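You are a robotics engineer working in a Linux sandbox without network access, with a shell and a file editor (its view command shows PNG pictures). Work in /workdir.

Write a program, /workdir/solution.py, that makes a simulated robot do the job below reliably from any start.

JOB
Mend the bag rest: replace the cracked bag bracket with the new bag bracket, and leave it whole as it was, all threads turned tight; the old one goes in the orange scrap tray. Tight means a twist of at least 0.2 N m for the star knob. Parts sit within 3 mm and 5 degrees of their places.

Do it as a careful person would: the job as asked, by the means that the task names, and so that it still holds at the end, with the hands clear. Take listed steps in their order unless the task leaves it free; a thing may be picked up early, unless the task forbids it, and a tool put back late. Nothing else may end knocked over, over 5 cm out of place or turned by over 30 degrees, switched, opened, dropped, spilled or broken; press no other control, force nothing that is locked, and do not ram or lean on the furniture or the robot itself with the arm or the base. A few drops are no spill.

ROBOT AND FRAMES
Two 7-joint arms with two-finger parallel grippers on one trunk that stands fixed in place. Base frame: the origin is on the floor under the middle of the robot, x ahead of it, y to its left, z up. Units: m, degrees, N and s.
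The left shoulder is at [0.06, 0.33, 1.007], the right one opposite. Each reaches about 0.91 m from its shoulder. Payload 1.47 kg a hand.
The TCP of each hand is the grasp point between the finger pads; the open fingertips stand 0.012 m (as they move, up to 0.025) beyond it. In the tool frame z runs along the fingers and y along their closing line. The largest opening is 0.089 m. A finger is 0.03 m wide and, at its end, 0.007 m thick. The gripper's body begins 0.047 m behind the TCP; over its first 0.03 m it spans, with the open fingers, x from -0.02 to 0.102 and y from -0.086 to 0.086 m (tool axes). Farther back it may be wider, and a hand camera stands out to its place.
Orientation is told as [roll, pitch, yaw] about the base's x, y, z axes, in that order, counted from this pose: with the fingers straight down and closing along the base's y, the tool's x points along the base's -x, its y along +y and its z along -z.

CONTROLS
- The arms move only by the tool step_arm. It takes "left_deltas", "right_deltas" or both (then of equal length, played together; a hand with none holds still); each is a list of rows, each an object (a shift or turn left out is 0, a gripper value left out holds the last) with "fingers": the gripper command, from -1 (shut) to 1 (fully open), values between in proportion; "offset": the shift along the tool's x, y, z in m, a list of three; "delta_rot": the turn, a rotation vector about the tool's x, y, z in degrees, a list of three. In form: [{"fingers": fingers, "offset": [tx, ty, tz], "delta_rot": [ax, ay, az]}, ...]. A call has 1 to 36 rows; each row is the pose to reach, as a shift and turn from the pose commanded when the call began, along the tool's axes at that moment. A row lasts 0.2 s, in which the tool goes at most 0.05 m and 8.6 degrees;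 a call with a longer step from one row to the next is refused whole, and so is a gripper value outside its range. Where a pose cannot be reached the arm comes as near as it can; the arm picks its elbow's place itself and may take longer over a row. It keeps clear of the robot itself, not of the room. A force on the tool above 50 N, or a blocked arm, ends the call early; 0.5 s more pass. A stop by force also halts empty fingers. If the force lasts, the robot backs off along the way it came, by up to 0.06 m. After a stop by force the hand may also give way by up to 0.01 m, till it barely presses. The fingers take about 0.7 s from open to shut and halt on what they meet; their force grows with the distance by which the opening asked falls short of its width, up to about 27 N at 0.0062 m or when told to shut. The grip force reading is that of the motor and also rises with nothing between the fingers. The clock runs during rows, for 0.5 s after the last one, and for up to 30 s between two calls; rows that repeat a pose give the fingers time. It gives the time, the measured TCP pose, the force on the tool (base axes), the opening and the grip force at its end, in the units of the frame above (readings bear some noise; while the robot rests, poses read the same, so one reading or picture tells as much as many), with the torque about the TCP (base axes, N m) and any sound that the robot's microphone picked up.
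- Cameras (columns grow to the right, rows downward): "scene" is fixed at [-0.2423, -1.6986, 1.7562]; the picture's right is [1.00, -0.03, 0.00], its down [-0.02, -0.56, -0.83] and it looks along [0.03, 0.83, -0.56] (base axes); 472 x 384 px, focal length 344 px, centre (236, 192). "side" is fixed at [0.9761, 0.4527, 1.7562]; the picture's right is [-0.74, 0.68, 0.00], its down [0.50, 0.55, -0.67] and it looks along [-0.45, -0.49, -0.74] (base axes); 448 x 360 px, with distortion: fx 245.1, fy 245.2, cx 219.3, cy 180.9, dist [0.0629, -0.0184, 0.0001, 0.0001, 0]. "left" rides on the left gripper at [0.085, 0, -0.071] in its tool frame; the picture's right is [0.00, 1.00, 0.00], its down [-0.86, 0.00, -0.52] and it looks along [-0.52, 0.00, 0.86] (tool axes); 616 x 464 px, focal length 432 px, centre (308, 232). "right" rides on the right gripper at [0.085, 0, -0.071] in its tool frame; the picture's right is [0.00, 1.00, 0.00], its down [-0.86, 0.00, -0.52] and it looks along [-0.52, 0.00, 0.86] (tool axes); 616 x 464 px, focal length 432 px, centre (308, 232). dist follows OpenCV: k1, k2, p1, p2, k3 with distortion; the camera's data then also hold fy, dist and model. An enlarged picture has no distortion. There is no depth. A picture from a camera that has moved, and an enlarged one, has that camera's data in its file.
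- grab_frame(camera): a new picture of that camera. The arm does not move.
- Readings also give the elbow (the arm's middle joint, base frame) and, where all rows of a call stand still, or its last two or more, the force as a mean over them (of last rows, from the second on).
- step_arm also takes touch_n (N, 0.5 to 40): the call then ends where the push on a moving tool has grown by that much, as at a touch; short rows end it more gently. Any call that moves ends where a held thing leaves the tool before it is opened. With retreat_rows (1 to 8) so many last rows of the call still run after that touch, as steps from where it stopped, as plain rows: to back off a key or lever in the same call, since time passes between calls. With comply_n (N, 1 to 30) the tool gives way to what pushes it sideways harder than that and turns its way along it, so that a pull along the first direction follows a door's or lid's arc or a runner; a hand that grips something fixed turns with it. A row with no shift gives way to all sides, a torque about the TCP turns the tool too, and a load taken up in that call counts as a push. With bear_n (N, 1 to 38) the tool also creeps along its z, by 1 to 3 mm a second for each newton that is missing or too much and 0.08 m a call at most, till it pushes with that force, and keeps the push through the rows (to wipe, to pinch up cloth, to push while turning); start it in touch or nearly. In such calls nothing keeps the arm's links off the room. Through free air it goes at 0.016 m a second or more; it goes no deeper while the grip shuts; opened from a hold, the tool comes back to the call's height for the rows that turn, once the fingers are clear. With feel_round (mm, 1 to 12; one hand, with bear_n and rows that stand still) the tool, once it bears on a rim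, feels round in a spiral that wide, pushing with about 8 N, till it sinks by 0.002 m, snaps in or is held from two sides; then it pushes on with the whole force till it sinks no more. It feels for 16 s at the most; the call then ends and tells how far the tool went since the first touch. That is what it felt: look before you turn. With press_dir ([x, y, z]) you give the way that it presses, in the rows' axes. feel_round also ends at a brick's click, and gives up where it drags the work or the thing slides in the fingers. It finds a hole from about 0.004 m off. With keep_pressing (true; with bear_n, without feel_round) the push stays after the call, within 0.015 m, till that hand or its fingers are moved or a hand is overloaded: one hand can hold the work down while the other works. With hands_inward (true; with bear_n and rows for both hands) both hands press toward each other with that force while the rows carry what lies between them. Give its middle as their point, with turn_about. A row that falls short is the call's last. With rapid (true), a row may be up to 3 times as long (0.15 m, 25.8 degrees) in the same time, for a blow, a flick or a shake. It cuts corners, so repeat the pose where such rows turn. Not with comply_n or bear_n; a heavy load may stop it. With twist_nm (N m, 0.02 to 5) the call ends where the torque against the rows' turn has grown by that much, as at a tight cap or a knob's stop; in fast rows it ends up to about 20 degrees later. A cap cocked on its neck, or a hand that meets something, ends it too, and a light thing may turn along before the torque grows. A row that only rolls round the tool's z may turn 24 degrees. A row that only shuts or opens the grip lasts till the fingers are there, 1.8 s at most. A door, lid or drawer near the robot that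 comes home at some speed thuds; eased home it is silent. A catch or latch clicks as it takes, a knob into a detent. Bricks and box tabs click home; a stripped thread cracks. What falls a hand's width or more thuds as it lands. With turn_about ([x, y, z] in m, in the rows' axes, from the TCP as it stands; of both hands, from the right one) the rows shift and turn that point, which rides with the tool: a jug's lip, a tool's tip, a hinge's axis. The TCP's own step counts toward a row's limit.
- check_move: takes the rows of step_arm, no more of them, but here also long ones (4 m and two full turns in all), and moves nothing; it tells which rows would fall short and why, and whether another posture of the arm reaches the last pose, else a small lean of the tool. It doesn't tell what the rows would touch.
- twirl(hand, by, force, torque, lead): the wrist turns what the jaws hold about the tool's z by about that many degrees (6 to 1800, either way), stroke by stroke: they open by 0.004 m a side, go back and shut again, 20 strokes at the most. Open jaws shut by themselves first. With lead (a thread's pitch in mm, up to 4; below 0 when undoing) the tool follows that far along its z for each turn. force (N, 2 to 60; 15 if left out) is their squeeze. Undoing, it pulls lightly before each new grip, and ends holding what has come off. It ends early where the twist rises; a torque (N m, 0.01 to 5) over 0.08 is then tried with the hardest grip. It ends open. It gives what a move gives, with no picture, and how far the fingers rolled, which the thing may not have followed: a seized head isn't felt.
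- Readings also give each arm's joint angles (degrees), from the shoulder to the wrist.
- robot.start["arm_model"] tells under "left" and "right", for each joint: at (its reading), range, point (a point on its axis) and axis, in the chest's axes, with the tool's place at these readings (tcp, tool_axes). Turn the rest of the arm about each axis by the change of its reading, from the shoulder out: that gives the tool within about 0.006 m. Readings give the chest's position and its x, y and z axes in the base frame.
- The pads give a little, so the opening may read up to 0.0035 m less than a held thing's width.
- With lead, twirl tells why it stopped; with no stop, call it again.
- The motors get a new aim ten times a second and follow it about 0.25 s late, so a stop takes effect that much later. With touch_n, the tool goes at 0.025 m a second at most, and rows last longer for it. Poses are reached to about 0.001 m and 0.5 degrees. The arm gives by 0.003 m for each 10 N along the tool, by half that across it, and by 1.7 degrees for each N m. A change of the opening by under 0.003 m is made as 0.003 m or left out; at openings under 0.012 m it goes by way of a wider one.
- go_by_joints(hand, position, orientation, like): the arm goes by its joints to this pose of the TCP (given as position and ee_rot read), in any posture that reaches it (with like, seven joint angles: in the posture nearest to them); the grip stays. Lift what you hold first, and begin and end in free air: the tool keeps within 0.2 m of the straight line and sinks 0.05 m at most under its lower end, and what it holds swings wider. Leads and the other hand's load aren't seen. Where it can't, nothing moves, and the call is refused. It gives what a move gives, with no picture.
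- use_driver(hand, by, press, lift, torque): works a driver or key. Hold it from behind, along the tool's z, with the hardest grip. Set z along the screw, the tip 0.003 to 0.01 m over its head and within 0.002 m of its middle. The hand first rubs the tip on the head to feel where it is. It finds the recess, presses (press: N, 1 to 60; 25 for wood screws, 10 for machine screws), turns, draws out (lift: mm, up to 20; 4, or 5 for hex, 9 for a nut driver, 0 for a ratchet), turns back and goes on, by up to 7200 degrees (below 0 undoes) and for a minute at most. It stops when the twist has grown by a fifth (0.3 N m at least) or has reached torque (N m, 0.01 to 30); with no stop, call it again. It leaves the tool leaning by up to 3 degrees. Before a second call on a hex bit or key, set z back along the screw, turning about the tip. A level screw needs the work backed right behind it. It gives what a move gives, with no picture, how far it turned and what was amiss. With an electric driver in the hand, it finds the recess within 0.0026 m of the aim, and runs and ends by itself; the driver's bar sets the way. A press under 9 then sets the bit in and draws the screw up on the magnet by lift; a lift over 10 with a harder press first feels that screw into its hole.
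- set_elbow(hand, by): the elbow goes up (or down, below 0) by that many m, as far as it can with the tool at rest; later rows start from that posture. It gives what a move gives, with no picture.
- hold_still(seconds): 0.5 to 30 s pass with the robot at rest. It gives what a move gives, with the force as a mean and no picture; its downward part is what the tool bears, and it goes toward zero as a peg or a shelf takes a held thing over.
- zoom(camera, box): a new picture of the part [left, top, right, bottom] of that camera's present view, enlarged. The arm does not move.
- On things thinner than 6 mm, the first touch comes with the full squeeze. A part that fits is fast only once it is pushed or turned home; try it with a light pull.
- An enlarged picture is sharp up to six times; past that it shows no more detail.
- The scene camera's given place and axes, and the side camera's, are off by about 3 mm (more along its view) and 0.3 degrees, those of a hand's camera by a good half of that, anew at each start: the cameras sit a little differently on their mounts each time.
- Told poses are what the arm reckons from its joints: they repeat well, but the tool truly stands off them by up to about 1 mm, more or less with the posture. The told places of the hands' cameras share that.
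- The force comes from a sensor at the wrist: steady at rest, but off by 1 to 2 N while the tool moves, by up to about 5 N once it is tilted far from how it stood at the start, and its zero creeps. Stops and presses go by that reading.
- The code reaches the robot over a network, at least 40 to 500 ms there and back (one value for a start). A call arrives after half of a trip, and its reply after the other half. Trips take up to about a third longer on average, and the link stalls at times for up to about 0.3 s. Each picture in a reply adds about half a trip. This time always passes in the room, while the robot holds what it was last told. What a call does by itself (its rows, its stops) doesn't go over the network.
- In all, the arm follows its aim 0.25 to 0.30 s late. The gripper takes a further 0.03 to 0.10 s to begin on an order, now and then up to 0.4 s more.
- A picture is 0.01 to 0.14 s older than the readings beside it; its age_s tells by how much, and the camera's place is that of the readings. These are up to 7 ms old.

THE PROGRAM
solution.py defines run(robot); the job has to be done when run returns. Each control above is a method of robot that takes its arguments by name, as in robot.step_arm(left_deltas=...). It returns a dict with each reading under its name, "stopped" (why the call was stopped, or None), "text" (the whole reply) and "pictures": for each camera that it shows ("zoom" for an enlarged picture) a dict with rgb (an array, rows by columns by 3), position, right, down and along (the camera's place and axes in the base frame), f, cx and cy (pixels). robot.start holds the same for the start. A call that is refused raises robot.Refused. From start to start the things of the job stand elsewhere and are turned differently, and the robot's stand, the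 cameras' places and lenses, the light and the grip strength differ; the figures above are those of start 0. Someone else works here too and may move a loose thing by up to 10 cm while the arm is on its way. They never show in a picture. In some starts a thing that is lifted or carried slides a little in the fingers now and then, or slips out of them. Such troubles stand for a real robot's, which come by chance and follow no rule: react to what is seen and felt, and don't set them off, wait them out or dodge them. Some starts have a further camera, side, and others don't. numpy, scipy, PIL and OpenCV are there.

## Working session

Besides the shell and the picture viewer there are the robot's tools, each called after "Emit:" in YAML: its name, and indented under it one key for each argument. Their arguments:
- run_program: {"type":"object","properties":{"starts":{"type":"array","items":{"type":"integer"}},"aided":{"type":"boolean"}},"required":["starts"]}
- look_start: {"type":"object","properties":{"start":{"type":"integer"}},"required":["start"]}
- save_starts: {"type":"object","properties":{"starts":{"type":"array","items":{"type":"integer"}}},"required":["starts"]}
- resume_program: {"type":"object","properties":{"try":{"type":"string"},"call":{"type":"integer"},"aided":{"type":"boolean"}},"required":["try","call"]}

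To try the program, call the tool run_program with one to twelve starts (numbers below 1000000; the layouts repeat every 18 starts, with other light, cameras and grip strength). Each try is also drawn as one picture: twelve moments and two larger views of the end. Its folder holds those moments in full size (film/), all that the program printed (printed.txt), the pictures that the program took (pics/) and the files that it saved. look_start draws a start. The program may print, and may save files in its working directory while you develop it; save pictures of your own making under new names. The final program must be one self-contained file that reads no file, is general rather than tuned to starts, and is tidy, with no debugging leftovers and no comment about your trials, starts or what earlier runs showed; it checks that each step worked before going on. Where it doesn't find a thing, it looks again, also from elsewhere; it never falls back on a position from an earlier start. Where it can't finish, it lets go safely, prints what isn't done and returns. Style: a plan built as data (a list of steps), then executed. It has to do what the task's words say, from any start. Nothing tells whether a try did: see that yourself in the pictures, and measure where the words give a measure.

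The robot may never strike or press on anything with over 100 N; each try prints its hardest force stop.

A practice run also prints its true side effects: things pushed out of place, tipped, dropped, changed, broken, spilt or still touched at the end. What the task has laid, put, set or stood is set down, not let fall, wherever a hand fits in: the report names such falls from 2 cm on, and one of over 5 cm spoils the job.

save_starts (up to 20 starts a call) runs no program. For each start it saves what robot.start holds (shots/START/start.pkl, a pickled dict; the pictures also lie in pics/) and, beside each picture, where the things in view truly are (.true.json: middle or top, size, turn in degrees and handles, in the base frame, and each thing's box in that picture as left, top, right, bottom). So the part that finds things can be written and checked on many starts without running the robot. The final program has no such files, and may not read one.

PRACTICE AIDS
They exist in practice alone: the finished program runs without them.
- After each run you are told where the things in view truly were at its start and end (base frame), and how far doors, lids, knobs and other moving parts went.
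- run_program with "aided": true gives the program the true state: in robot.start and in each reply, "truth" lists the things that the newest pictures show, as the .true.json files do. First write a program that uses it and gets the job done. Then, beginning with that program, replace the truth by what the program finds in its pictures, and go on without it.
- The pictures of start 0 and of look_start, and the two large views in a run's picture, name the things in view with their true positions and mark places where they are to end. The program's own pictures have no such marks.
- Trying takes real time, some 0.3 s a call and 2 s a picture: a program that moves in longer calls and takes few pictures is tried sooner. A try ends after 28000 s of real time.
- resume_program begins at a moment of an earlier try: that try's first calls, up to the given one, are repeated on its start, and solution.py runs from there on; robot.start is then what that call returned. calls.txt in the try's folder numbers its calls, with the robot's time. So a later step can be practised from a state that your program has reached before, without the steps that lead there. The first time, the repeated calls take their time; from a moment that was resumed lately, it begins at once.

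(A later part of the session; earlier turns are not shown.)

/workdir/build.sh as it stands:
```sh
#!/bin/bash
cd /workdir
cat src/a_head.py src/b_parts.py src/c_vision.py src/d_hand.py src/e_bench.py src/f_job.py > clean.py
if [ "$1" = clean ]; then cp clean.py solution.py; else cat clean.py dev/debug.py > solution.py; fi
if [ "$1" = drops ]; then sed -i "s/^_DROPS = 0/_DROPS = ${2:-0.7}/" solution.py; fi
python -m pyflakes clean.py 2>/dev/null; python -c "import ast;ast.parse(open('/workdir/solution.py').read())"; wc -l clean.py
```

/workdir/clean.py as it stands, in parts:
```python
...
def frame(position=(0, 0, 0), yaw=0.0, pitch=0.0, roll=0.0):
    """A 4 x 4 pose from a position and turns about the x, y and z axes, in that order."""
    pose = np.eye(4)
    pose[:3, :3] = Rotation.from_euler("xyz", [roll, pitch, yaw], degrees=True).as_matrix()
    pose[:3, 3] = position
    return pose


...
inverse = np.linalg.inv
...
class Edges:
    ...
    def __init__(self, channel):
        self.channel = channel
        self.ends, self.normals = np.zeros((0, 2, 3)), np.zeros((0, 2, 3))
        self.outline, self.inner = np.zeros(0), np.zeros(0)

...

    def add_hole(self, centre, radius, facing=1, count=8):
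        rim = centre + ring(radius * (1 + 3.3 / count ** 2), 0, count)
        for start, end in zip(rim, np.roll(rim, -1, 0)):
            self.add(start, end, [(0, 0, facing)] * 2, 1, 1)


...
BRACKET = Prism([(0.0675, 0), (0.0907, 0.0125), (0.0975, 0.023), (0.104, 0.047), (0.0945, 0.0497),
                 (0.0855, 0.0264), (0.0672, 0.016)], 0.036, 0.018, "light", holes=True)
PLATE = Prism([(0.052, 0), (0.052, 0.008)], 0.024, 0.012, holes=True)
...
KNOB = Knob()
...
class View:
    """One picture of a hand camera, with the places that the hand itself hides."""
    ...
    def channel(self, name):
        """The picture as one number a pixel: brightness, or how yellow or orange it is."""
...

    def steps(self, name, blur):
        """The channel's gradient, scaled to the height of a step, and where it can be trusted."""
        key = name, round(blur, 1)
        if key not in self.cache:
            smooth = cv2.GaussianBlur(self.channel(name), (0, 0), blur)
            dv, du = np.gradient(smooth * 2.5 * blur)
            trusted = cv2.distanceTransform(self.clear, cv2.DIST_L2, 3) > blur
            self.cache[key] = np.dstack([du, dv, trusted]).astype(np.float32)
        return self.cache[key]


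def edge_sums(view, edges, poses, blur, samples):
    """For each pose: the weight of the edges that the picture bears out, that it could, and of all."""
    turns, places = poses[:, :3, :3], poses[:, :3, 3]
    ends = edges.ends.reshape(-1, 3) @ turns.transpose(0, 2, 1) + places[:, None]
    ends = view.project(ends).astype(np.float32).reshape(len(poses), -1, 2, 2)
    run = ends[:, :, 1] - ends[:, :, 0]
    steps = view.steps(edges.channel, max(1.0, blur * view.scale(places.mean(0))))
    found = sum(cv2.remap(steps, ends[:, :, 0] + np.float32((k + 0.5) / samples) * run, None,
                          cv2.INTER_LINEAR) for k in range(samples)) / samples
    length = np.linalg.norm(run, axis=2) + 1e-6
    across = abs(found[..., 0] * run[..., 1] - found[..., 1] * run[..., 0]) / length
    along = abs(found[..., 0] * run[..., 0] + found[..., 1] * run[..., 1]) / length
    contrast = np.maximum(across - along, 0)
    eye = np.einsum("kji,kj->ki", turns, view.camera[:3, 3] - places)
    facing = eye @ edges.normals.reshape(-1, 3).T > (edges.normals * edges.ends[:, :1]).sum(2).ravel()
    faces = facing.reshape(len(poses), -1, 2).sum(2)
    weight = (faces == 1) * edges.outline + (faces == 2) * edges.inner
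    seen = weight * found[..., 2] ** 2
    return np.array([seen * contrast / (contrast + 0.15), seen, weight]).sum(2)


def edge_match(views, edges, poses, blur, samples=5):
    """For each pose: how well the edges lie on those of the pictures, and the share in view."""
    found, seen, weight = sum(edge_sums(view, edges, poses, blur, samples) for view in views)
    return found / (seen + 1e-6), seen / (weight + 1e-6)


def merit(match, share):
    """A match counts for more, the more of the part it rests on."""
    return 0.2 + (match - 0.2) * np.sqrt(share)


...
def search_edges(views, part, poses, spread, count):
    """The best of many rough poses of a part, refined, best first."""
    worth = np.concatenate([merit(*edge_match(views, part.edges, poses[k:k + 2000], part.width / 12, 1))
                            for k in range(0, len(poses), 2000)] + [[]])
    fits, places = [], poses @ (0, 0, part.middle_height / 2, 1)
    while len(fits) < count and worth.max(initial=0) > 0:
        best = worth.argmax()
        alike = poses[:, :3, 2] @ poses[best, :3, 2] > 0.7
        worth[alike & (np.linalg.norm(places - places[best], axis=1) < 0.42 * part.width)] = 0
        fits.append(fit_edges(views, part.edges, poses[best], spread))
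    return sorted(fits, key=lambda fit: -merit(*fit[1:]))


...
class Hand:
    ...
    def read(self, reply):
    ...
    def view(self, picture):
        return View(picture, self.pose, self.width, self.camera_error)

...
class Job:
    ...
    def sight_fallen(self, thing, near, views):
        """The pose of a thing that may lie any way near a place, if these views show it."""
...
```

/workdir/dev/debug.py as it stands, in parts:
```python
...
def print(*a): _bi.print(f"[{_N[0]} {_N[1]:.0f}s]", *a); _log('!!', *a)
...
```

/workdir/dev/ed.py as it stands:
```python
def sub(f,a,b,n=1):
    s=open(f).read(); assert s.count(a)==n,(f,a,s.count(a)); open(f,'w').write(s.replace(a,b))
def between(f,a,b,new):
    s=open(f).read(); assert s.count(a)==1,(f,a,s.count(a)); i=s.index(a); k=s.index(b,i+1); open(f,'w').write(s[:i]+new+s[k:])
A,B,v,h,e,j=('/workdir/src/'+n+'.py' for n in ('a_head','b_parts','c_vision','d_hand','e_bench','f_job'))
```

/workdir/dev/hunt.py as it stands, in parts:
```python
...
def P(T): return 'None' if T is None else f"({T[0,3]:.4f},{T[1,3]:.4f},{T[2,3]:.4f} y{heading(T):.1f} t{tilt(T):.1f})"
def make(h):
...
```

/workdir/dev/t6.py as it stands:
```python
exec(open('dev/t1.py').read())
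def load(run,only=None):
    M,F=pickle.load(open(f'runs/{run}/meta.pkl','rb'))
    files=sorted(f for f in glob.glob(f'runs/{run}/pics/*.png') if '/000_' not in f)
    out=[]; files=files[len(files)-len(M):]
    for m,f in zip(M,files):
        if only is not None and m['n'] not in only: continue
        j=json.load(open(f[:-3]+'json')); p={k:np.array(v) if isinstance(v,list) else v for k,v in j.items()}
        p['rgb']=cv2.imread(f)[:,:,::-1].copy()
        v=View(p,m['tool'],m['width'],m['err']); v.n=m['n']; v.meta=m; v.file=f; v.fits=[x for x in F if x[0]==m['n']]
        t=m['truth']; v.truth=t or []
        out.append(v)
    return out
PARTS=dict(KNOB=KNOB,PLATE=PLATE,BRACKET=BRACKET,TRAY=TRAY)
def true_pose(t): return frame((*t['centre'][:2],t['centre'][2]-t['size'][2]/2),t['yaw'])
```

Emit:
run_program:
  starts: [100,101,102,103,104,105,106,107,108,109,110,111]

```text
start 100: the program ran to its end; ended at 613 s after 265 calls; force stops 0; side effects: none; picture: runs/029_start100/film.png
truly, at the start (base frame, m): new bag bracket middle [0.665, -0.306, 0.765], turned 10.0 degrees; clamp plate middle [0.68, -0.075, 0.802], turned -90.0 degrees; star knob middle [0.68, -0.041, 0.815], turned -90.0 degrees; star knob middle [0.68, -0.109, 0.815], turned -90.0 degrees; cracked bag bracket middle [0.68, -0.075, 0.807], turned -90.0 degrees; scrap top [0.713, 0.123, 0.744], turned -6.0 degrees; green plug middle [0.547, -0.454, 0.746], turned 0.0 degrees; green grinding wheel middle [0.65, 0.285, 0.78], turned -90.0 degrees
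truly, at the end (base frame, m): new bag bracket middle [0.68, -0.075, 0.807], turned 90.0 degrees; clamp plate middle [0.68, -0.075, 0.802], turned -90.0 degrees; star knob middle [0.68, -0.041, 0.815], turned -125.0 degrees; star knob middle [0.68, -0.109, 0.815], turned -91.0 degrees; cracked bag bracket middle [0.716, 0.123, 0.769], turned -6.0 degrees; scrap top [0.713, 0.123, 0.744], turned -6.0 degrees; green plug middle [0.547, -0.454, 0.746], turned 0.0 degrees; paper blotter middle [0.585, 0.46, 0.758], turned -90.0 degrees; green grinding wheel middle [0.65, 0.285, 0.78], turned -90.0 degrees; brass hand nut middle [0.645, 0.388, 0.748], turned -90.0 degrees; blotter rest middle [0.585, 0.505, 0.751], turned -90.0 degrees; round wooden prop middle [0.65, 0.285, 0.755], turned -90.0 degrees; red plug middle [0.635, -0.439, 0.746], turned 0.0 degrees; blue plug middle [0.679, -0.434, 0.746], turned 0.0 degrees
Done: the new bracket is fitted, both knobs are tight and the cracked bracket is in the tray.

start 101: the program ran to its end; ended at 668 s after 269 calls; force stops 0; side effects: none; picture: runs/029_start101/film.png
truly, at the start (base frame, m): new bag bracket middle [0.646, -0.316, 0.765], turned 141.0 degrees; clamp plate middle [0.68, -0.075, 0.802], turned -90.0 degrees; star knob middle [0.68, -0.041, 0.815], turned -90.0 degrees; star knob middle [0.68, -0.109, 0.815], turned -90.0 degrees; cracked bag bracket middle [0.68, -0.075, 0.807], turned -90.0 degrees; scrap top [0.728, 0.161, 0.744], turned -2.0 degrees; green plug middle [0.547, -0.454, 0.746], turned 0.0 degrees; green grinding wheel middle [0.65, 0.285, 0.78], turned -90.0 degrees
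truly, at the end (base frame, m): new bag bracket middle [0.68, -0.075, 0.807], turned 90.0 degrees; clamp plate middle [0.68, -0.075, 0.802], turned -90.0 degrees; star knob middle [0.68, -0.041, 0.815], turned -133.0 degrees; star knob middle [0.68, -0.109, 0.815], turned -91.0 degrees; cracked bag bracket middle [0.733, 0.161, 0.769], turned -2.0 degrees; scrap top [0.728, 0.161, 0.744], turned -2.0 degrees; reducing bush middle [0.57, 0.375, 0.749], turned -90.0 degrees; green plug middle [0.547, -0.454, 0.746], turned 0.0 degrees; paper blotter middle [0.585, 0.46, 0.758], turned -90.0 degrees; green grinding wheel middle [0.65, 0.285, 0.78], turned -90.0 degrees; brass hand nut middle [0.645, 0.388, 0.748], turned -90.0 degrees; blotter rest middle [0.585, 0.505, 0.751], turned -90.0 degrees; round wooden prop middle [0.65, 0.285, 0.755], turned -90.0 degrees; red plug middle [0.635, -0.439, 0.746], turned 0.0 degrees; blue plug middle [0.679, -0.434, 0.746], turned 0.0 degrees
Trouble (screw the second knob tight): the fingers shut to 0.000 m, not on the second knob
Done: the new bracket is fitted, both knobs are tight and the cracked bracket is in the tray.

start 102: the program ran to its end; ended at 608 s after 271 calls; force stops 0; side effects: none; picture: runs/029_start102/film.png
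truly, at the start (base frame, m): new bag bracket middle [0.575, -0.097, 0.765], turned -74.0 degrees; clamp plate middle [0.68, -0.025, 0.802], turned -90.0 degrees; star knob middle [0.68, 0.009, 0.815], turned -90.0 degrees; star knob middle [0.68, -0.059, 0.815], turned -90.0 degrees; cracked bag bracket middle [0.68, -0.025, 0.807], turned -90.0 degrees; scrap top [0.669, 0.162, 0.744], turned -8.0 degrees; green plug middle [0.547, -0.404, 0.746], turned 0.0 degrees; yellow plug middle [0.597, -0.41, 0.746], turned 180.0 degrees; red plug middle [0.635, -0.389, 0.746], turned 0.0 degrees
truly, at the end (base frame, m): new bag bracket middle [0.681, -0.026, 0.807], turned -90.0 degrees; clamp plate middle [0.68, -0.025, 0.802], turned -90.0 degrees; star knob middle [0.68, 0.009, 0.815], turned -100.0 degrees; star knob middle [0.68, -0.059, 0.815], turned -95.0 degrees; cracked bag bracket middle [0.67, 0.162, 0.769], turned -8.0 degrees; scrap top [0.669, 0.162, 0.744], turned -8.0 degrees; green plug middle [0.547, -0.404, 0.746], turned 0.0 degrees; reducing bush middle [0.57, 0.425, 0.749], turned -90.0 degrees; green grinding wheel middle [0.65, 0.335, 0.78], turned -90.0 degrees; yellow plug middle [0.597, -0.41, 0.746], turned 180.0 degrees; round wooden prop middle [0.65, 0.335, 0.755], turned -90.0 degrees; red plug middle [0.635, -0.389, 0.746], turned 0.0 degrees; blue plug middle [0.679, -0.384, 0.746], turned 0.0 degrees; orange scrap tray middle [0.669, 0.162, 0.755], turned -8.0 degrees
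Done: the new bracket is fitted, both knobs are tight and the cracked bracket is in the tray.

start 103: the program ran to its end; ended at 659 s after 272 calls; force stops 0; side effects: none; picture: runs/029_start103/film.png
truly, at the start (base frame, m): new bag bracket middle [0.655, -0.248, 0.765], turned -170.0 degrees; clamp plate middle [0.68, -0.075, 0.802], turned -90.0 degrees; star knob middle [0.68, -0.041, 0.815], turned -90.0 degrees; star knob middle [0.68, -0.109, 0.815], turned -90.0 degrees; cracked bag bracket middle [0.68, -0.075, 0.807], turned -90.0 degrees; scrap top [0.66, 0.147, 0.744], turned 4.0 degrees; green plug middle [0.547, -0.454, 0.746], turned 0.0 degrees; red plug middle [0.635, -0.438, 0.746], turned 0.0 degrees; yellow plug middle [0.597, -0.46, 0.746], turned -180.0 degrees; blue plug middle [0.679, -0.433, 0.746], turned 0.0 degrees
truly, at the end (base frame, m): new bag bracket middle [0.681, -0.075, 0.807], turned -90.0 degrees; clamp plate middle [0.68, -0.074, 0.802], turned -90.0 degrees; star knob middle [0.68, -0.041, 0.815], turned -127.0 degrees; star knob middle [0.68, -0.109, 0.815], turned -93.0 degrees; cracked bag bracket middle [0.654, 0.146, 0.769], turned -176.0 degrees; scrap top [0.66, 0.147, 0.744], turned 4.0 degrees; reducing bush middle [0.57, 0.375, 0.749], turned -90.0 degrees; green plug middle [0.547, -0.454, 0.746], turned 0.0 degrees; green grinding wheel middle [0.65, 0.285, 0.78], turned -90.0 degrees; yellow plug middle [0.597, -0.46, 0.746], turned -180.0 degrees; brass hand nut middle [0.645, 0.388, 0.748], turned -90.0 degrees; round wooden prop middle [0.65, 0.285, 0.755], turned -90.0 degrees; red plug middle [0.635, -0.438, 0.746], turned 0.0 degrees; blue plug middle [0.679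, -0.433, 0.746], turned 0.0 degrees; orange scrap tray middle [0.66, 0.147, 0.755], turned 4.0 degrees
Trouble (screw the second knob tight): the fingers shut to 0.000 m, not on the second knob
Done: the new bracket is fitted, both knobs are tight and the cracked bracket is in the tray.

start 104: the program ran to its end; ended at 665 s after 243 calls; force stops 0; side effects: none; picture: runs/029_start104/film.png
truly, at the start (base frame, m): new bag bracket middle [0.602, -0.263, 0.765], turned -82.0 degrees; clamp plate middle [0.68, -0.125, 0.802], turned -90.0 degrees; star knob middle [0.68, -0.091, 0.815], turned -90.0 degrees; star knob middle [0.68, -0.159, 0.815], turned -90.0 degrees; cracked bag bracket middle [0.68, -0.125, 0.807], turned -90.0 degrees; scrap top [0.742, 0.063, 0.744], turned -7.0 degrees; green grinding wheel middle [0.65, 0.235, 0.78], turned -90.0 degrees; round wooden prop middle [0.65, 0.235, 0.755], turned -90.0 degrees; orange scrap tray middle [0.742, 0.063, 0.755], turned -7.0 degrees; reducing bush middle [0.57, 0.325, 0.749], turned -90.0 degrees; green plug middle [0.547, -0.504, 0.746], turned 0.0 degrees; brass hand nut middle [0.645, 0.338, 0.748], turned -90.0 degrees; yellow plug middle [0.596, -0.51, 0.746], turned 180.0 degrees
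truly, at the end (base frame, m): new bag bracket middle [0.681, -0.125, 0.807], turned -90.0 degrees; clamp plate middle [0.68, -0.125, 0.802], turned -90.0 degrees; star knob middle [0.68, -0.091, 0.815], turned -94.0 degrees; star knob middle [0.68, -0.159, 0.815], turned -143.0 degrees; cracked bag bracket middle [0.745, 0.063, 0.769], turned 173.0 degrees; scrap top [0.742, 0.063, 0.744], turned -7.0 degrees; reducing bush middle [0.57, 0.325, 0.749], turned -90.0 degrees; paper blotter middle [0.585, 0.41, 0.758], turned -90.0 degrees; blotter rest middle [0.585, 0.455, 0.751], turned -90.0 degrees; green plug middle [0.547, -0.504, 0.746], turned 0.0 degrees; green grinding wheel middle [0.65, 0.235, 0.78], turned -90.0 degrees; brass hand nut middle [0.645, 0.338, 0.748], turned -90.0 degrees; yellow plug middle [0.596, -0.51, 0.746], turned 180.0 degrees; round wooden prop middle [0.65, 0.235, 0.755], turned -90.0 degrees
Done: the new bracket is fitted, both knobs are tight and the cracked bracket is in the tray.

start 105: the program ran to its end; ended at 638 s after 264 calls; force stops 0; side effects: none; picture: runs/029_start105/film.png
truly, at the start (base frame, m): new bag bracket middle [0.794, -0.039, 0.765], turned -101.0 degrees; clamp plate middle [0.68, 0.025, 0.802], turned -90.0 degrees; star knob middle [0.68, 0.059, 0.815], turned -90.0 degrees; star knob middle [0.68, -0.009, 0.815], turned -90.0 degrees; cracked bag bracket middle [0.68, 0.025, 0.807], turned -90.0 degrees; scrap top [0.68, 0.228, 0.744], turned -6.0 degrees
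truly, at the end (base frame, m): new bag bracket middle [0.68, 0.024, 0.807], turned -91.0 degrees; clamp plate middle [0.68, 0.024, 0.802], turned -90.0 degrees; star knob middle [0.68, 0.059, 0.815], turned -123.0 degrees; star knob middle [0.68, -0.009, 0.815], turned -93.0 degrees; cracked bag bracket middle [0.679, 0.228, 0.769], turned -5.0 degrees; scrap top [0.68, 0.228, 0.744], turned -6.0 degrees; green plug middle [0.547, -0.354, 0.746], turned 0.0 degrees; yellow plug middle [0.597, -0.36, 0.746], turned 180.0 degrees; green grinding wheel middle [0.65, 0.385, 0.78], turned -90.0 degrees; reducing bush middle [0.57, 0.475, 0.749], turned -90.0 degrees; red plug middle [0.635, -0.339, 0.746], turned 0.0 degrees; paper blotter middle [0.585, 0.56, 0.758], turned -90.0 degrees; blue plug middle [0.679, -0.334, 0.746], turned 0.0 degrees; brass hand nut middle [0.645, 0.488, 0.748], turned -90.0 degrees; orange scrap tray middle [0.68, 0.228, 0.755], turned -6.0 degrees; blotter rest middle [0.585, 0.605, 0.751], turned -90.0 degrees
Done: the new bracket is fitted, both knobs are tight and the cracked bracket is in the tray.

start 106: the program ran to its end; ended at 637 s after 259 calls; force stops 0; side effects: none; picture: runs/029_start106/film.png
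truly, at the start (base frame, m): new bag bracket middle [0.575, -0.249, 0.765], turned 92.0 degrees; clamp plate middle [0.68, -0.075, 0.802], turned -90.0 degrees; star knob middle [0.68, -0.041, 0.815], turned -90.0 degrees; star knob middle [0.68, -0.109, 0.815], turned -90.0 degrees; cracked bag bracket middle [0.68, -0.075, 0.807], turned -90.0 degrees; scrap top [0.676, 0.109, 0.744], turned -5.0 degrees; green plug middle [0.547, -0.454, 0.746], turned 0.0 degrees; orange scrap tray middle [0.676, 0.109, 0.755], turned -5.0 degrees; green grinding wheel middle [0.65, 0.285, 0.78], turned -90.0 degrees; yellow plug middle [0.596, -0.46, 0.746], turned 180.0 degrees
truly, at the end (base frame, m): new bag bracket middle [0.68, -0.076, 0.807], turned 90.0 degrees; clamp plate middle [0.681, -0.074, 0.802], turned -90.0 degrees; star knob middle [0.68, -0.041, 0.815], turned -99.0 degrees; star knob middle [0.68, -0.109, 0.815], turned -92.0 degrees; cracked bag bracket middle [0.677, 0.109, 0.769], turned 175.0 degrees; scrap top [0.676, 0.109, 0.744], turned -5.0 degrees; green plug middle [0.547, -0.454, 0.746], turned 0.0 degrees; green grinding wheel middle [0.65, 0.285, 0.78], turned -90.0 degrees; red plug middle [0.635, -0.439, 0.746], turned 0.0 degrees; blue plug middle [0.679, -0.434, 0.746], turned 0.0 degrees
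Done: the new bracket is fitted, both knobs are tight and the cracked bracket is in the tray.

start 107: the program did not end by itself; ended at 336 s after 142 calls; force stops 0; side effects: none; picture: runs/029_start107/film.png
truly, at the start (base frame, m): new bag bracket middle [0.795, -0.087, 0.765], turned 92.0 degrees; clamp plate middle [0.68, -0.025, 0.802], turned -90.0 degrees; star knob middle [0.68, 0.009, 0.815], turned -90.0 degrees; star knob middle [0.68, -0.059, 0.815], turned -90.0 degrees; cracked bag bracket middle [0.68, -0.025, 0.807], turned -90.0 degrees; scrap top [0.684, 0.187, 0.744], turned 4.0 degrees; green grinding wheel middle [0.65, 0.335, 0.78], turned -90.0 degrees; orange scrap tray middle [0.684, 0.187, 0.755], turned 4.0 degrees; round wooden prop middle [0.65, 0.335, 0.755], turned -90.0 degrees; green plug middle [0.547, -0.404, 0.746], turned 0.0 degrees; reducing bush middle [0.57, 0.425, 0.749], turned -90.0 degrees; yellow plug middle [0.597, -0.41, 0.746], turned 180.0 degrees; red plug middle [0.635, -0.389, 0.746], turned 0.0 degrees; blue plug middle [0.679, -0.384, 0.746], turned 0.0 degrees; brass hand nut middle [0.645, 0.438, 0.748], turned -90.0 degrees
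truly, at the end (base frame, m): new bag bracket middle [0.816, -0.143, 0.765], turned 86.0 degrees; clamp plate middle [0.631, -0.192, 0.744], turned -60.0 degrees; star knob middle [0.584, -0.094, 0.749], turned -82.0 degrees; star knob middle [0.584, -0.024, 0.749], turned -77.0 degrees; cracked bag bracket middle [0.685, 0.186, 0.769], turned 4.0 degrees; scrap top [0.684, 0.187, 0.744], turned 4.0 degrees; bag rest leaflet middle [0.975, -0.069, 0.873], turned -77.0 degrees; blue plug middle [0.679, -0.384, 0.746], turned 0.0 degrees; red plug middle [0.635, -0.389, 0.746], turned 0.0 degrees; reducing bush middle [0.57, 0.425, 0.749], turned -90.0 degrees; green grinding wheel middle [0.65, 0.335, 0.78], turned -90.0 degrees; yellow plug middle [0.597, -0.41, 0.746], turned 180.0 degrees; paper blotter middle [0.585, 0.51, 0.758], turned -90.0 degrees; round wooden prop middle [0.65, 0.335, 0.755], turned -90.0 degrees; green plug middle [0.547, -0.404, 0.746], turned 0.0 degrees; brass hand nut middle [0.645, 0.438, 0.748], turned -90.0 degrees
Trouble (fit the new bracket): the fingers shut to 0.000 m, not on the new bracket

start 108: the program ran to its end; ended at 773 s after 303 calls; force stops 0; side effects: none; picture: runs/029_start108/film.png
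truly, at the start (base frame, m): new bag bracket middle [0.675, -0.178, 0.765], turned 13.0 degrees; clamp plate middle [0.68, 0.025, 0.802], turned -90.0 degrees; star knob middle [0.68, 0.059, 0.815], turned -90.0 degrees; star knob middle [0.68, -0.009, 0.815], turned -90.0 degrees; cracked bag bracket middle [0.68, 0.025, 0.807], turned -90.0 degrees; scrap top [0.676, 0.224, 0.744], turned 3.0 degrees; green plug middle [0.547, -0.354, 0.746], turned 0.0 degrees; yellow plug middle [0.597, -0.36, 0.746], turned -180.0 degrees; red plug middle [0.635, -0.338, 0.746], turned 0.0 degrees; blue plug middle [0.679, -0.333, 0.746], turned 0.0 degrees
truly, at the end (base frame, m): new bag bracket middle [0.68, 0.025, 0.807], turned 90.0 degrees; clamp plate middle [0.681, 0.026, 0.802], turned -90.0 degrees; star knob middle [0.68, 0.059, 0.815], turned -114.0 degrees; star knob middle [0.68, -0.009, 0.815], turned -111.0 degrees; cracked bag bracket middle [0.68, 0.224, 0.769], turned 3.0 degrees; scrap top [0.676, 0.224, 0.744], turned 3.0 degrees; green plug middle [0.547, -0.354, 0.746], turned 0.0 degrees; yellow plug middle [0.597, -0.36, 0.746], turned -180.0 degrees; green grinding wheel middle [0.65, 0.385, 0.78], turned -90.0 degrees; reducing bush middle [0.57, 0.475, 0.749], turned -90.0 degrees; red plug middle [0.635, -0.338, 0.746], turned 0.0 degrees; round wooden prop middle [0.65, 0.385, 0.755], turned -90.0 degrees; paper blotter middle [0.585, 0.56, 0.758], turned -90.0 degrees; blue plug middle [0.679, -0.333, 0.746], turned 0.0 degrees; brass hand nut middle [0.645, 0.488, 0.748], turned -90.0 degrees; orange scrap tray middle [0.676, 0.224, 0.755], turned 3.0 degrees
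Trouble (put the clamp plate back): the fingers shut to 0.000 m, not on the clamp plate
Done: the new bracket is fitted, both knobs are tight and the cracked bracket is in the tray.

start 109: the program ran to its end; ended at 572 s after 247 calls; force stops 0; side effects: none; picture: runs/029_start109/film.png
truly, at the start (base frame, m): new bag bracket middle [0.705, -0.345, 0.765], turned 168.0 degrees; clamp plate middle [0.73, -0.125, 0.802], turned -90.0 degrees; star knob middle [0.73, -0.091, 0.815], turned -90.0 degrees; star knob middle [0.73, -0.159, 0.815], turned -90.0 degrees; cracked bag bracket middle [0.73, -0.125, 0.807], turned -90.0 degrees; scrap top [0.71, 0.066, 0.744], turned -8.0 degrees
truly, at the end (base frame, m): new bag bracket middle [0.73, -0.125, 0.807], turned -90.0 degrees; clamp plate middle [0.729, -0.125, 0.802], turned -90.0 degrees; star knob middle [0.73, -0.091, 0.815], turned -126.0 degrees; star knob middle [0.73, -0.159, 0.815], turned -175.0 degrees; cracked bag bracket middle [0.706, 0.066, 0.769], turned 172.0 degrees; scrap top [0.71, 0.066, 0.744], turned -8.0 degrees; reducing bush middle [0.62, 0.325, 0.749], turned -90.0 degrees; paper blotter middle [0.635, 0.41, 0.758], turned -90.0 degrees; green plug middle [0.597, -0.504, 0.746], turned 0.0 degrees; blotter rest middle [0.635, 0.455, 0.751], turned -90.0 degrees; paper blotter middle [0.635, 0.5, 0.758], turned -90.0 degrees; green grinding wheel middle [0.7, 0.235, 0.78], turned -90.0 degrees; brass hand nut middle [0.695, 0.338, 0.748], turned -90.0 degrees; round wooden prop middle [0.7, 0.235, 0.755], turned -90.0 degrees
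Done: the new bracket is fitted, both knobs are tight and the cracked bracket is in the tray.

start 110: the program ran to its end; ended at 771 s after 290 calls; force stops 0; side effects: none; picture: runs/029_start110/film.png
truly, at the start (base frame, m): new bag bracket middle [0.692, -0.284, 0.765], turned -178.0 degrees; clamp plate middle [0.68, -0.075, 0.802], turned -90.0 degrees; star knob middle [0.68, -0.041, 0.815], turned -90.0 degrees; star knob middle [0.68, -0.109, 0.815], turned -90.0 degrees; cracked bag bracket middle [0.68, -0.075, 0.807], turned -90.0 degrees; scrap top [0.689, 0.139, 0.744], turned 9.0 degrees; green plug middle [0.547, -0.454, 0.746], turned 0.0 degrees; yellow plug middle [0.596, -0.46, 0.746], turned 180.0 degrees; red plug middle [0.635, -0.439, 0.746], turned 0.0 degrees
truly, at the end (base frame, m): new bag bracket middle [0.681, -0.076, 0.807], turned -90.0 degrees; clamp plate middle [0.68, -0.075, 0.802], turned -90.0 degrees; star knob middle [0.68, -0.041, 0.815], turned -131.0 degrees; star knob middle [0.68, -0.109, 0.815], turned -92.0 degrees; cracked bag bracket middle [0.689, 0.14, 0.769], turned 9.0 degrees; scrap top [0.689, 0.139, 0.744], turned 9.0 degrees; reducing bush middle [0.57, 0.375, 0.749], turned -90.0 degrees; green plug middle [0.547, -0.454, 0.746], turned 0.0 degrees; paper blotter middle [0.585, 0.46, 0.758], turned -90.0 degrees; green grinding wheel middle [0.65, 0.285, 0.78], turned -90.0 degrees; yellow plug middle [0.596, -0.46, 0.746], turned 180.0 degrees; brass hand nut middle [0.645, 0.388, 0.748], turned -90.0 degrees; blotter rest middle [0.585, 0.505, 0.751], turned -90.0 degrees; round wooden prop middle [0.65, 0.285, 0.755], turned -90.0 degrees; red plug middle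 [0.635, -0.439, 0.746], turned 0.0 degrees; paper blotter middle [0.585, 0.55, 0.758], turned -90.0 degrees
Trouble (screw the first knob tight): the first knob does not go onto the studs in this grip
Done: the new bracket is fitted, both knobs are tight and the cracked bracket is in the tray.

start 111: the program ran to its end; ended at 592 s after 272 calls; force stops 0; side effects: none; picture: runs/029_start111/film.png
truly, at the start (base frame, m): new bag bracket middle [0.579, -0.096, 0.765], turned 103.0 degrees; clamp plate middle [0.68, -0.025, 0.802], turned -90.0 degrees; star knob middle [0.68, 0.009, 0.815], turned -90.0 degrees; star knob middle [0.68, -0.059, 0.815], turned -90.0 degrees; cracked bag bracket middle [0.68, -0.025, 0.807], turned -90.0 degrees; scrap top [0.657, 0.181, 0.744], turned 17.0 degrees; green plug middle [0.547, -0.404, 0.746], turned 0.0 degrees; yellow plug middle [0.597, -0.41, 0.746], turned 180.0 degrees; red plug middle [0.635, -0.389, 0.746], turned 0.0 degrees
truly, at the end (base frame, m): new bag bracket middle [0.68, -0.025, 0.807], turned 90.0 degrees; clamp plate middle [0.68, -0.025, 0.802], turned -90.0 degrees; star knob middle [0.68, 0.009, 0.815], turned -99.0 degrees; star knob middle [0.68, -0.059, 0.815], turned -126.0 degrees; cracked bag bracket middle [0.658, 0.181, 0.769], turned -163.0 degrees; scrap top [0.657, 0.181, 0.744], turned 17.0 degrees; green plug middle [0.547, -0.404, 0.746], turned 0.0 degrees; reducing bush middle [0.57, 0.425, 0.749], turned -90.0 degrees; green grinding wheel middle [0.65, 0.335, 0.78], turned -90.0 degrees; yellow plug middle [0.597, -0.41, 0.746], turned 180.0 degrees; round wooden prop middle [0.65, 0.335, 0.755], turned -90.0 degrees; red plug middle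 [0.635, -0.389, 0.746], turned 0.0 degrees; brass hand nut middle [0.645, 0.438, 0.748], turned -90.0 degrees; blue plug middle [0.679, -0.384, 0.746], turned 0.0 degrees; orange scrap tray middle [0.657, 0.181, 0.755], turned 17.0 degrees
Done: the new bracket is fitted, both knobs are tight and the cracked bracket is in the tray.
```

```bash
cd /workdir; ls runs/029_start107 runs/029_start107/pics | tail -30; cat runs/029_start107/printed.txt; tail -22 runs/029_start107/calls.txt | cut -c1-220
```

```text
036_left.json
036_left.png
038_left.json
038_left.png
041_left.json
041_left.png
080_right.json
080_right.png
113_right.json
113_right.png
122_right.json
122_right.png
128_right.json
128_right.png
146_left.json
146_left.png
147_left.json
147_left.png
153_left.json
153_left.png
159_right.json
159_right.png
169_right.json
169_right.png
171_right.json
171_right.png
174_right.json
174_right.png
176_right.json
176_right.png
Trouble (fit the new bracket): the fingers shut to 0.000 m, not on the new bracket
121 291.4 s step_arm
122 291.4 s grab_frame
123 293.1 s set_elbow
124 298.8 s step_arm
125 299.7 s set_elbow
126 305.1 s step_arm
127 305.3 s grab_frame
128 308.2 s step_arm
129 311.6 s step_arm
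130 312.8 s step_arm
131 313.9 s hold_still
132 315.0 s hold_still
133 316.4 s step_arm
134 318.8 s step_arm
135 322.8 s step_arm
136 322.9 s grab_frame
137 327.2 s step_arm
138 327.3 s grab_frame
139 331.6 s step_arm
140 331.7 s grab_frame
141 336.0 s step_arm
142 336.1 s grab_frame
```

View /workdir/runs/029_start107/film.png

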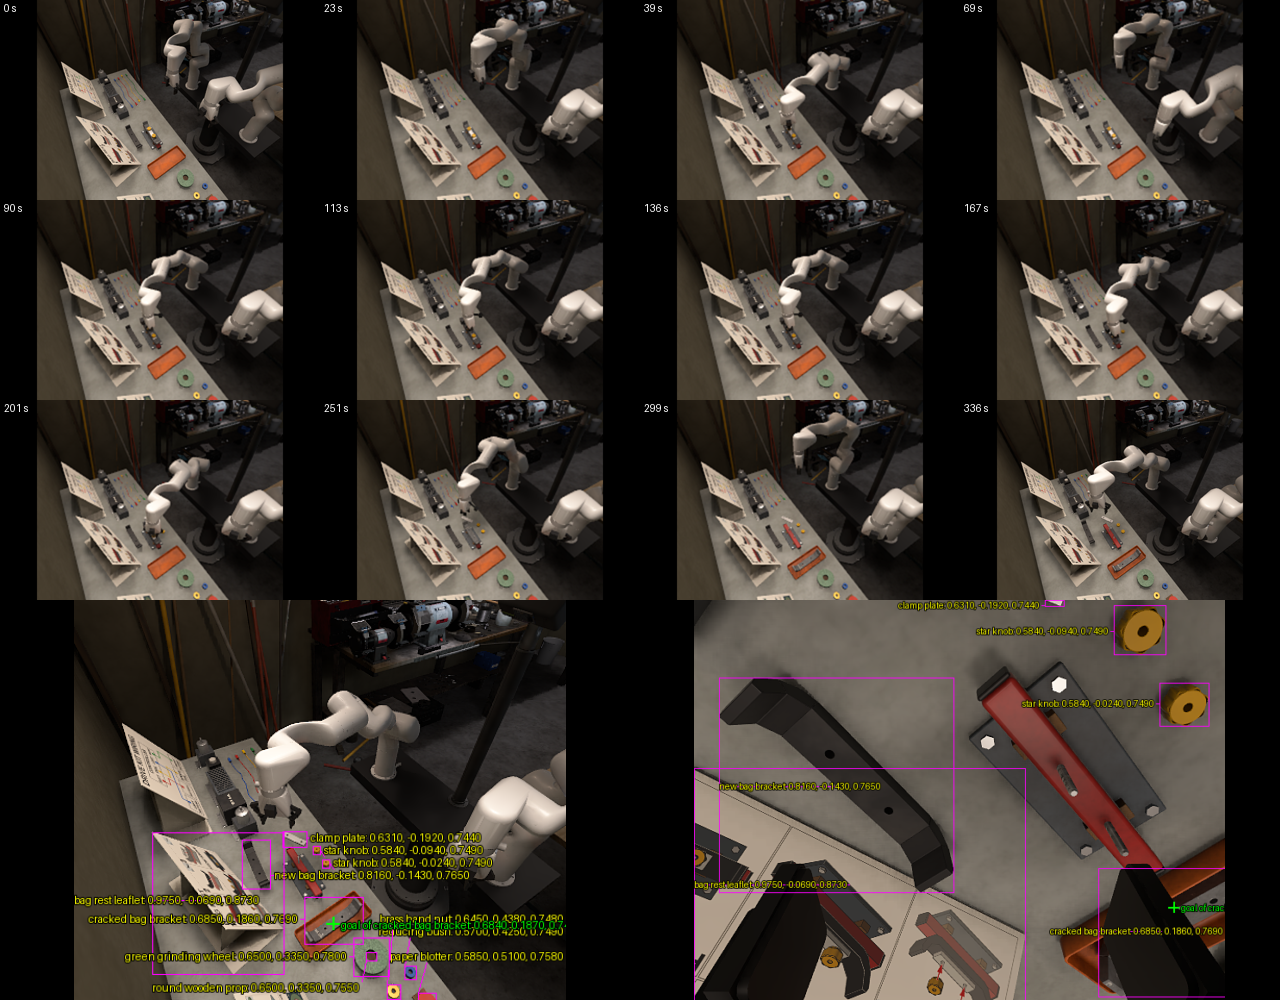

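```bash
cd /workdir && cat dev/hunt.py; ls -la runs/029_start107; ls runs/*/hunts.pkl | tail -20; cat runs/029_start107/pics/176_right.json | head -40; free -m; nproc
```

```text
"""offline replay of the multi-view searches: python dev/hunt.py RUN [index...]"""
import sys,time
exec(open('dev/t6.py').read())
exec(open('clean.py').read())
NAMES={'first knob':'star knob','second knob':'star knob','clamp plate':'clamp plate','cracked bracket':'cracked bag bracket','new bracket':'new bag bracket'}
def P(T): return 'None' if T is None else f"({T[0,3]:.4f},{T[1,3]:.4f},{T[2,3]:.4f} y{heading(T):.1f} t{tilt(T):.1f})"
def make(h):
    job=Job.__new__(Job); job.rest=h['rest']
    parts={'first knob':KNOB,'second knob':KNOB,'clamp plate':PLATE,'cracked bracket':BRACKET,'new bracket':BRACKET,'scrap tray':TRAY}
    job.things={n:Thing(n,parts[n],pose=p) for n,p in h['poses'].items()}
    job.tray=job.things['scrap tray']
    b=job.bench=Bench.__new__(Bench); b.rest=job.rest; b.things=list(job.things.values()); b.top=job.rest[2,3]; b.corner=h['corner']; b.ground=h['ground']; b.front=h['front']
    b.cells=b.corner+b.CELL*np.moveaxis(np.indices((150,260))+0.5,0,-1)
    studs=[ring(0.003,STUD_TOP,4)+(x,0,0) for x in (-STUD_PITCH/2,STUD_PITCH/2)]
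    b.fixed=[placed(job.rest,p) for p in (REST_FOOT.points,REST_BAR.points,*studs)]
    return job
_s=search_edges
def search_edges(*a):
    r=_s(*a); print('     ',len(a[2]),[f"{P(p)} m{m:.2f} s{s:.2f}" for p,m,s in r[:2]]); return r
if __name__=='__main__':
    run_=sys.argv[1]; H=pickle.load(open(f'runs/{run_}/hunts.pkl','rb'))
    for k in map(int,sys.argv[2:]) if sys.argv[2:] else range(len(H)):
        h=H[k]; V={v.n:v for v in load(run_,h['ns'])}; job=make(h); th=job.things[h['name']]; th.lost=True; t=time.process_time()
        r=job.sight_fallen(th,h.get('near',th.pose[:3,3]),[V[n] for n in h['ns']])
        tr=[(np.round(x['centre'],3).tolist(),round(x['yaw']),x['tilt']) for x in h['truth'] or [] if x['name']==NAMES[h['name']]]
        print(k,h['ns'][-1],h['name'],P(r),'was',P(h['found']),'truth',tr,f"{time.process_time()-t:.0f}s", 'way', np.round(job.bench.way_out(th),3) if r is not None and setattr(th,'pose',r) is None else '')
total 1384
drwxr-xr-x  4 agent agent    4096 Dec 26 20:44 .
drwxr-xr-x 97 agent agent    4096 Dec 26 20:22 ..
-rw-r--r--  1 agent agent    2892 Jan  1  1970 calls.txt
drwxr-xr-x  2 agent agent    4096 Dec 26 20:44 film
-rw-r--r--  1 agent agent 1311143 Jan  1  1970 film.png
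drwxr-xr-x  2 agent agent    4096 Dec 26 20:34 pics
-rw-r--r--  1 agent agent      83 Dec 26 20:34 printed.txt
-rw-r--r--  1 agent agent   76956 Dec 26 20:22 solution.py
runs/022_start40/hunts.pkl
runs/022_start47/hunts.pkl
runs/023_start36/hunts.pkl
runs/024_start40/hunts.pkl
runs/025_start54/hunts.pkl
runs/025_start55/hunts.pkl
runs/025_start57/hunts.pkl
runs/025_start60/hunts.pkl
runs/025_start62/hunts.pkl
runs/025_start63/hunts.pkl
runs/025_start67/hunts.pkl
runs/025_start68/hunts.pkl
runs/026_start22/hunts.pkl
runs/026_start47/hunts.pkl
runs/026_start55/hunts.pkl
runs/026_start70/hunts.pkl
runs/027_start77/hunts.pkl
runs/027_start81/hunts.pkl
runs/027_start82/hunts.pkl
runs/027_start84/hunts.pkl
{"position": [0.6539, -0.1991, 1.0292], "right": [-0.7478, 0.6639, 0.0003], "down": [0.568, 0.6396, 0.518], "along": [0.3436, 0.3875, -0.8554], "f": 431.6, "cx": 308.0, "cy": 232.0, "age_s": 0.022}               total        used        free      shared  buff/cache   available
Mem:            3984         351        3661          13         190        3633
Swap:              0           0           0
2
```

```bash
cd /workdir && cat dev/t6.py; cat > dev/mem.py <<'E'
import sys,time,json,resource,tracemalloc
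exec(open('dev/hunt.py').read().split("if __name__")[0])
from PIL import Image
def pic(run,n):
    d=json.load(open(f'runs/{run}/pics/{n}.json')); d['rgb']=np.array(Image.open(f'runs/{run}/pics/{n}.png').convert('RGB'))
    cam=np.eye(4); cam[:3]=np.column_stack([d[k] for k in ("right","down","along","position")])
    m=np.eye(4); m[:3]=np.column_stack([(0,1,0),(-0.8572,0,-0.515),(-0.515,0,0.8572),(0.085,0,-0.071)])
    return View(d,cam@inverse(m),0.089,np.zeros(6))
V=[pic('029_start107',n+'_right') for n in ('169','171','174','176')]
rest=frame((0.68,-0.025,0.74),90)
h=dict(rest=rest,corner=rest[:2,3]-(0.4,0.65),ground=np.zeros((150,260)),front=0.5,poses={'first knob':frame((0.584,-0.094,0.74)),'second knob':frame((0.584,-0.024,0.74)),'clamp plate':frame((0.631,-0.192,0.74),-60),'cracked bracket':frame((0.685,0.186,0.744),4),'new bracket':frame((0.795,-0.087,0.74),92),'scrap tray':frame((0.684,0.187,0.74),4)})
job=make(h); th=job.things['new bracket']; th.lost=True
print('rss before',resource.getrusage(0).ru_maxrss//1024)
tracemalloc.start(); t=time.process_time()
print(P(job.sight_fallen(th,th.pose[:3,3],V)),time.process_time()-t,tracemalloc.get_traced_memory()[1]>>20,resource.getrusage(0).ru_maxrss//1024)
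E
OMP_NUM_THREADS=1 timeout 500 python dev/mem.py
```

```text
exec(open('dev/t1.py').read())
def load(run,only=None):
    M,F=pickle.load(open(f'runs/{run}/meta.pkl','rb'))
    files=sorted(f for f in glob.glob(f'runs/{run}/pics/*.png') if '/000_' not in f)
    out=[]; files=files[len(files)-len(M):]
    for m,f in zip(M,files):
        if only is not None and m['n'] not in only: continue
        j=json.load(open(f[:-3]+'json')); p={k:np.array(v) if isinstance(v,list) else v for k,v in j.items()}
        p['rgb']=cv2.imread(f)[:,:,::-1].copy()
        v=View(p,m['tool'],m['width'],m['err']); v.n=m['n']; v.meta=m; v.file=f; v.fits=[x for x in F if x[0]==m['n']]
        t=m['truth']; v.truth=t or []
        out.append(v)
    return out
PARTS=dict(KNOB=KNOB,PLATE=PLATE,BRACKET=BRACKET,TRAY=TRAY)
def true_pose(t): return frame((*t['centre'][:2],t['centre'][2]-t['size'][2]/2),t['yaw'])
rss before 107
      287341 ['(0.8175,-0.1429,0.7383 y86.5 t0.7) m0.65 s0.78', '(0.8175,-0.1429,0.7383 y86.5 t0.7) m0.65 s0.78']
(0.8175,-0.1429,0.7384 y86.5 t0.6) 49.799156229 515 638
```

```bash
cd /workdir && for s in 100 101 102 103 104 105 106 107 108 109 110 111; do stat -c '%y' runs/029_start$s/solution.py runs/029_start$s/pics runs/029_start$s/printed.txt runs/029_start$s/film | cut -c12-19 | tr '\n' ' '; echo $s; done; ls -l --time-style=full-iso runs/029_start107/pics/*.png | tail -8 | cut -c30-; ls -l --time-style=full-iso runs/029_start108/pics/*.png | cut -c41-52,68- | tail -22; dmesg 2>/dev/null | tail; cat /sys/fs/cgroup/memory.events 2>/dev/null; env | grep -i -E 'thread|omp|blas'; python -c "
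import numpy, cv2; print(cv2.getNumThreads()); numpy.show_config()" | grep -i -E 'name|thread|^[0-9]' | head
```

```text
20:21:13 20:49:27 20:53:03 20:53:48 100
20:20:18 20:50:04 20:54:16 20:55:01 101
20:21:08 20:48:37 20:52:23 20:53:11 102
20:22:07 20:50:45 20:54:49 20:55:52 103
20:20:19 20:50:14 20:54:28 20:55:30 104
20:20:17 20:49:41 20:54:05 20:55:13 105
20:20:18 20:48:52 20:53:04 20:54:07 106
20:22:14 20:34:53 20:34:08 20:44:43 107
20:22:19 20:53:48 20:58:25 20:59:42 108
20:21:10 20:47:49 20:51:28 20:52:26 109
20:22:19 20:53:23 20:58:02 20:59:09 110
20:21:04 20:49:02 20:52:39 20:53:44 111
46 1970-01-01 00:00:00.000000000 +0000 runs/029_start107/pics/146_left.png
82 1970-01-01 00:00:00.000000000 +0000 runs/029_start107/pics/147_left.png
90 1970-01-01 00:00:00.000000000 +0000 runs/029_start107/pics/153_left.png
03 1970-01-01 00:00:00.000000000 +0000 runs/029_start107/pics/159_right.png
46 1970-01-01 00:00:00.000000000 +0000 runs/029_start107/pics/169_right.png
58 1970-01-01 00:00:00.000000000 +0000 runs/029_start107/pics/171_right.png
00 1970-01-01 00:00:00.000000000 +0000 runs/029_start107/pics/174_right.png
67 1970-01-01 00:00:00.000000000 +0000 runs/029_start107/pics/176_right.png
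01 00:00:00. runs/029_start108/pics/078_left.png
01 00:00:00. runs/029_start108/pics/111_left.png
01 00:00:00. runs/029_start108/pics/122_left.png
01 00:00:00. runs/029_start108/pics/129_left.png
01 00:00:00. runs/029_start108/pics/142_left.png
01 00:00:00. runs/029_start108/pics/143_left.png
01 00:00:00. runs/029_start108/pics/149_left.png
01 00:00:00. runs/029_start108/pics/154_right.png
01 00:00:00. runs/029_start108/pics/167_right.png
01 00:00:00. runs/029_start108/pics/174_right.png
01 00:00:00. runs/029_start108/pics/178_left.png
01 00:00:00. runs/029_start108/pics/194_right.png
01 00:00:00. runs/029_start108/pics/196_right.png
01 00:00:00. runs/029_start108/pics/198_right.png
01 00:00:00. runs/029_start108/pics/201_right.png
01 00:00:00. runs/029_start108/pics/205_right.png
01 00:00:00. runs/029_start108/pics/216_right.png
01 00:00:00. runs/029_start108/pics/223_right.png
01 00:00:00. runs/029_start108/pics/228_left.png
01 00:00:00. runs/029_start108/pics/236_left.png
01 00:00:00. runs/029_start108/pics/290_left.png
01 00:00:00. runs/029_start108/pics/301_left.png
2
      "name": "gcc",
      "name": "cython",
      "name": "gcc",
      "name": "scipy-openblas",
      "openblas configuration": "OpenBLAS 0.3.30  USE64BITINT DYNAMIC_ARCH NO_AFFINITY Haswell MAX_THREADS=64",
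      "name": "scipy-openblas",
      "openblas configuration": "OpenBLAS 0.3.30  USE64BITINT DYNAMIC_ARCH NO_AFFINITY Haswell MAX_THREADS=64",
numpy/__config__.py:155: UserWarning: Install `pyyaml` for better output
  warnings.warn("Install `pyyaml` for better output", stacklevel=1)
```

```bash
cd /workdir && cp clean.py dev/clean_029.py && python - <<'E'
exec(open('dev/ed.py').read())
between(v,'''    def steps(self, name, blur):''','''def edge_match(''','''    def steps(self, name, blur):
        """The channel's gradient, scaled to the height of a step, and where it can be trusted."""
        key = name, round(blur, 1)
        if self.cache.get("steps of") != key:
            dv, du = np.gradient(cv2.GaussianBlur(self.channel(name), (0, 0), blur) * np.float32(2.5 * blur))
            trusted = cv2.distanceTransform(self.clear, cv2.DIST_L2, 3) > blur
            self.cache.update({"steps of": key, "steps": cv2.merge([du, dv, trusted.astype(np.float32)])})
        return self.cache["steps"]


def edge_sums(view, edges, poses, blur, samples):
    """For each pose: the weight of the edges that the picture bears out, that it could, and of all."""
    local = (inverse(view.camera) @ poses)[:, :3].astype(np.float32)
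    turns, places = local[..., :3].transpose(1, 0, 2), local[..., 3].T
    ends = turns @ edges.ends.transpose(1, 2, 0)[:, None] + places[..., None]
    pixels = ends[:, :2] * (np.float32(view.focal) / np.maximum(ends[:, 2:], 1e-3))
    start, run = pixels[0] + np.float32(view.centre)[:, None, None], pixels[1] - pixels[0]
    steps = view.steps(edges.channel, max(1.0, blur * view.focal / max(float(np.median(places[2])), 0.02)))
    du, dv, trusted = cv2.split(sum(cv2.remap(steps, *(start + (k + 0.5) / samples * run), cv2.INTER_LINEAR)
                                    for k in range(samples)) / samples)
    across, along = abs(du * run[1] - dv * run[0]), abs(du * run[0] + dv * run[1])
    contrast = np.maximum(across - along, 0) / (np.sqrt(run[0] ** 2 + run[1] ** 2) + 1e-6)
    eye = -(turns * places[..., None]).sum(0)
    one, other = eye @ edges.normals.transpose(1, 2, 0) > (edges.normals * edges.ends[:, :1]).sum(2).T[:, None]
    weight = (one ^ other) * edges.outline + (one & other) * edges.inner
    seen = weight * trusted ** 2
    return np.array([(seen * contrast / (contrast + 0.15)).sum(1), seen.sum(1), weight.sum(1)], float)


''')
sub(v,'''    worth = np.concatenate([merit(*edge_match(views, part.edges, poses[k:k + 2000], part.width / 12, 1))
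                            for k in range(0, len(poses), 2000)] + [[]])
''','''    worth = np.concatenate([merit(*edge_match(views, part.edges, poses[k:k + 500], part.width / 12, 1))
                            for k in range(0, len(poses), 500)] + [[]])
''')
between(B,'''        self.ends, self.normals = np.zeros((0, 2, 3)), np.zeros((0, 2, 3))''','''    def add_hole''','''        self.ends, self.normals = np.zeros((2, 0, 2, 3), np.float32)
        self.outline, self.inner = np.zeros((2, 0), np.float32)

    def add(self, start, end, normals, outline, inner, step=1.0):
        """An edge weighs `outline` where one of its faces is seen and `inner` where both are."""
        count = max(1, round(np.linalg.norm(np.subtract(end, start)) / step))
        points = np.linspace(start, end, count + 1, dtype=np.float32)
        self.ends = np.concatenate([self.ends, np.stack([points[:-1], points[1:]], 1)])
        self.normals = np.concatenate([self.normals, np.tile(np.float32(normals), (count, 1, 1))])
        self.outline = np.append(self.outline, np.full(count, outline, np.float32))
        self.inner = np.append(self.inner, np.full(count, inner, np.float32))

''')
E
./build.sh clean; sed -i 's/^tracemalloc.start(); //; s/tracemalloc.get_traced_memory()\[1\]>>20,//' dev/mem.py; cat >> dev/mem.py <<'E'
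import cProfile,pstats
for x in V: x.cache={}
cProfile.run('job.sight_fallen(th,th.pose[:3,3],V)','/tmp/prof'); pstats.Stats('/tmp/prof').sort_stats('cumtime').print_stats(18)
print(len(BRACKET.edges.ends),len(PLATE.edges.ends),len(KNOB.edges.ends))
E
OMP_NUM_THREADS=1 timeout 500 python dev/mem.py | cut -c1-150
```

```text
1545 clean.py
rss before 107
      287362 ['(0.8175,-0.1429,0.7383 y86.5 t0.7) m0.65 s0.78', '(0.8175,-0.1429,0.7384 y86.5 t0.7) m0.65 s0.78']
(0.8175,-0.1429,0.7383 y86.5 t0.8) 38.840380251000006 403
      287362 ['(0.8175,-0.1429,0.7383 y86.5 t0.7) m0.65 s0.78', '(0.8175,-0.1429,0.7384 y86.5 t0.7) m0.65 s0.78']
Sat Dec 26 21:03:30 2026    /tmp/prof

         563918 function calls (560274 primitive calls) in 44.381 seconds

   Ordered by: cumulative time
   List reduced from 224 to 18 due to restriction <18>

   ncalls  tottime  percall  cumtime  percall filename:lineno(function)
        1    0.000    0.000   44.381   44.381 {built-in method builtins.exec}
        1    0.001    0.001   44.381   44.381 <string>:1(<module>)
        1    0.014    0.014   44.380   44.380 <string>:941(sight_fallen)
        2    6.771    3.386   24.978   12.489 <string>:787(resting_poses)
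 4558/914    0.194    0.000   18.932    0.021 {built-in method builtins.sum}
        1    0.000    0.000   17.426   17.426 <string>:18(search_edges)
        1    0.091    0.091   17.426   17.426 <string>:427(search_edges)
      911    0.012    0.000   17.380    0.019 <string>:395(edge_match)
     4555    0.025    0.000   17.351    0.004 <string>:397(<genexpr>)
     3644    2.583    0.001   17.326    0.005 <string>:376(edge_sums)
      370   12.837    0.035   16.762    0.045 <string>:767(index)
     3644    0.291    0.000    9.867    0.003 <string>:366(steps)
     2355    4.152    0.002    4.152    0.002 {GaussianBlur}
     2351    3.623    0.002    3.623    0.002 {distanceTransform}
      382    0.002    0.000    3.403    0.009 {method 'clip' of 'numpy.ndarray' objects}


114 80 121
```

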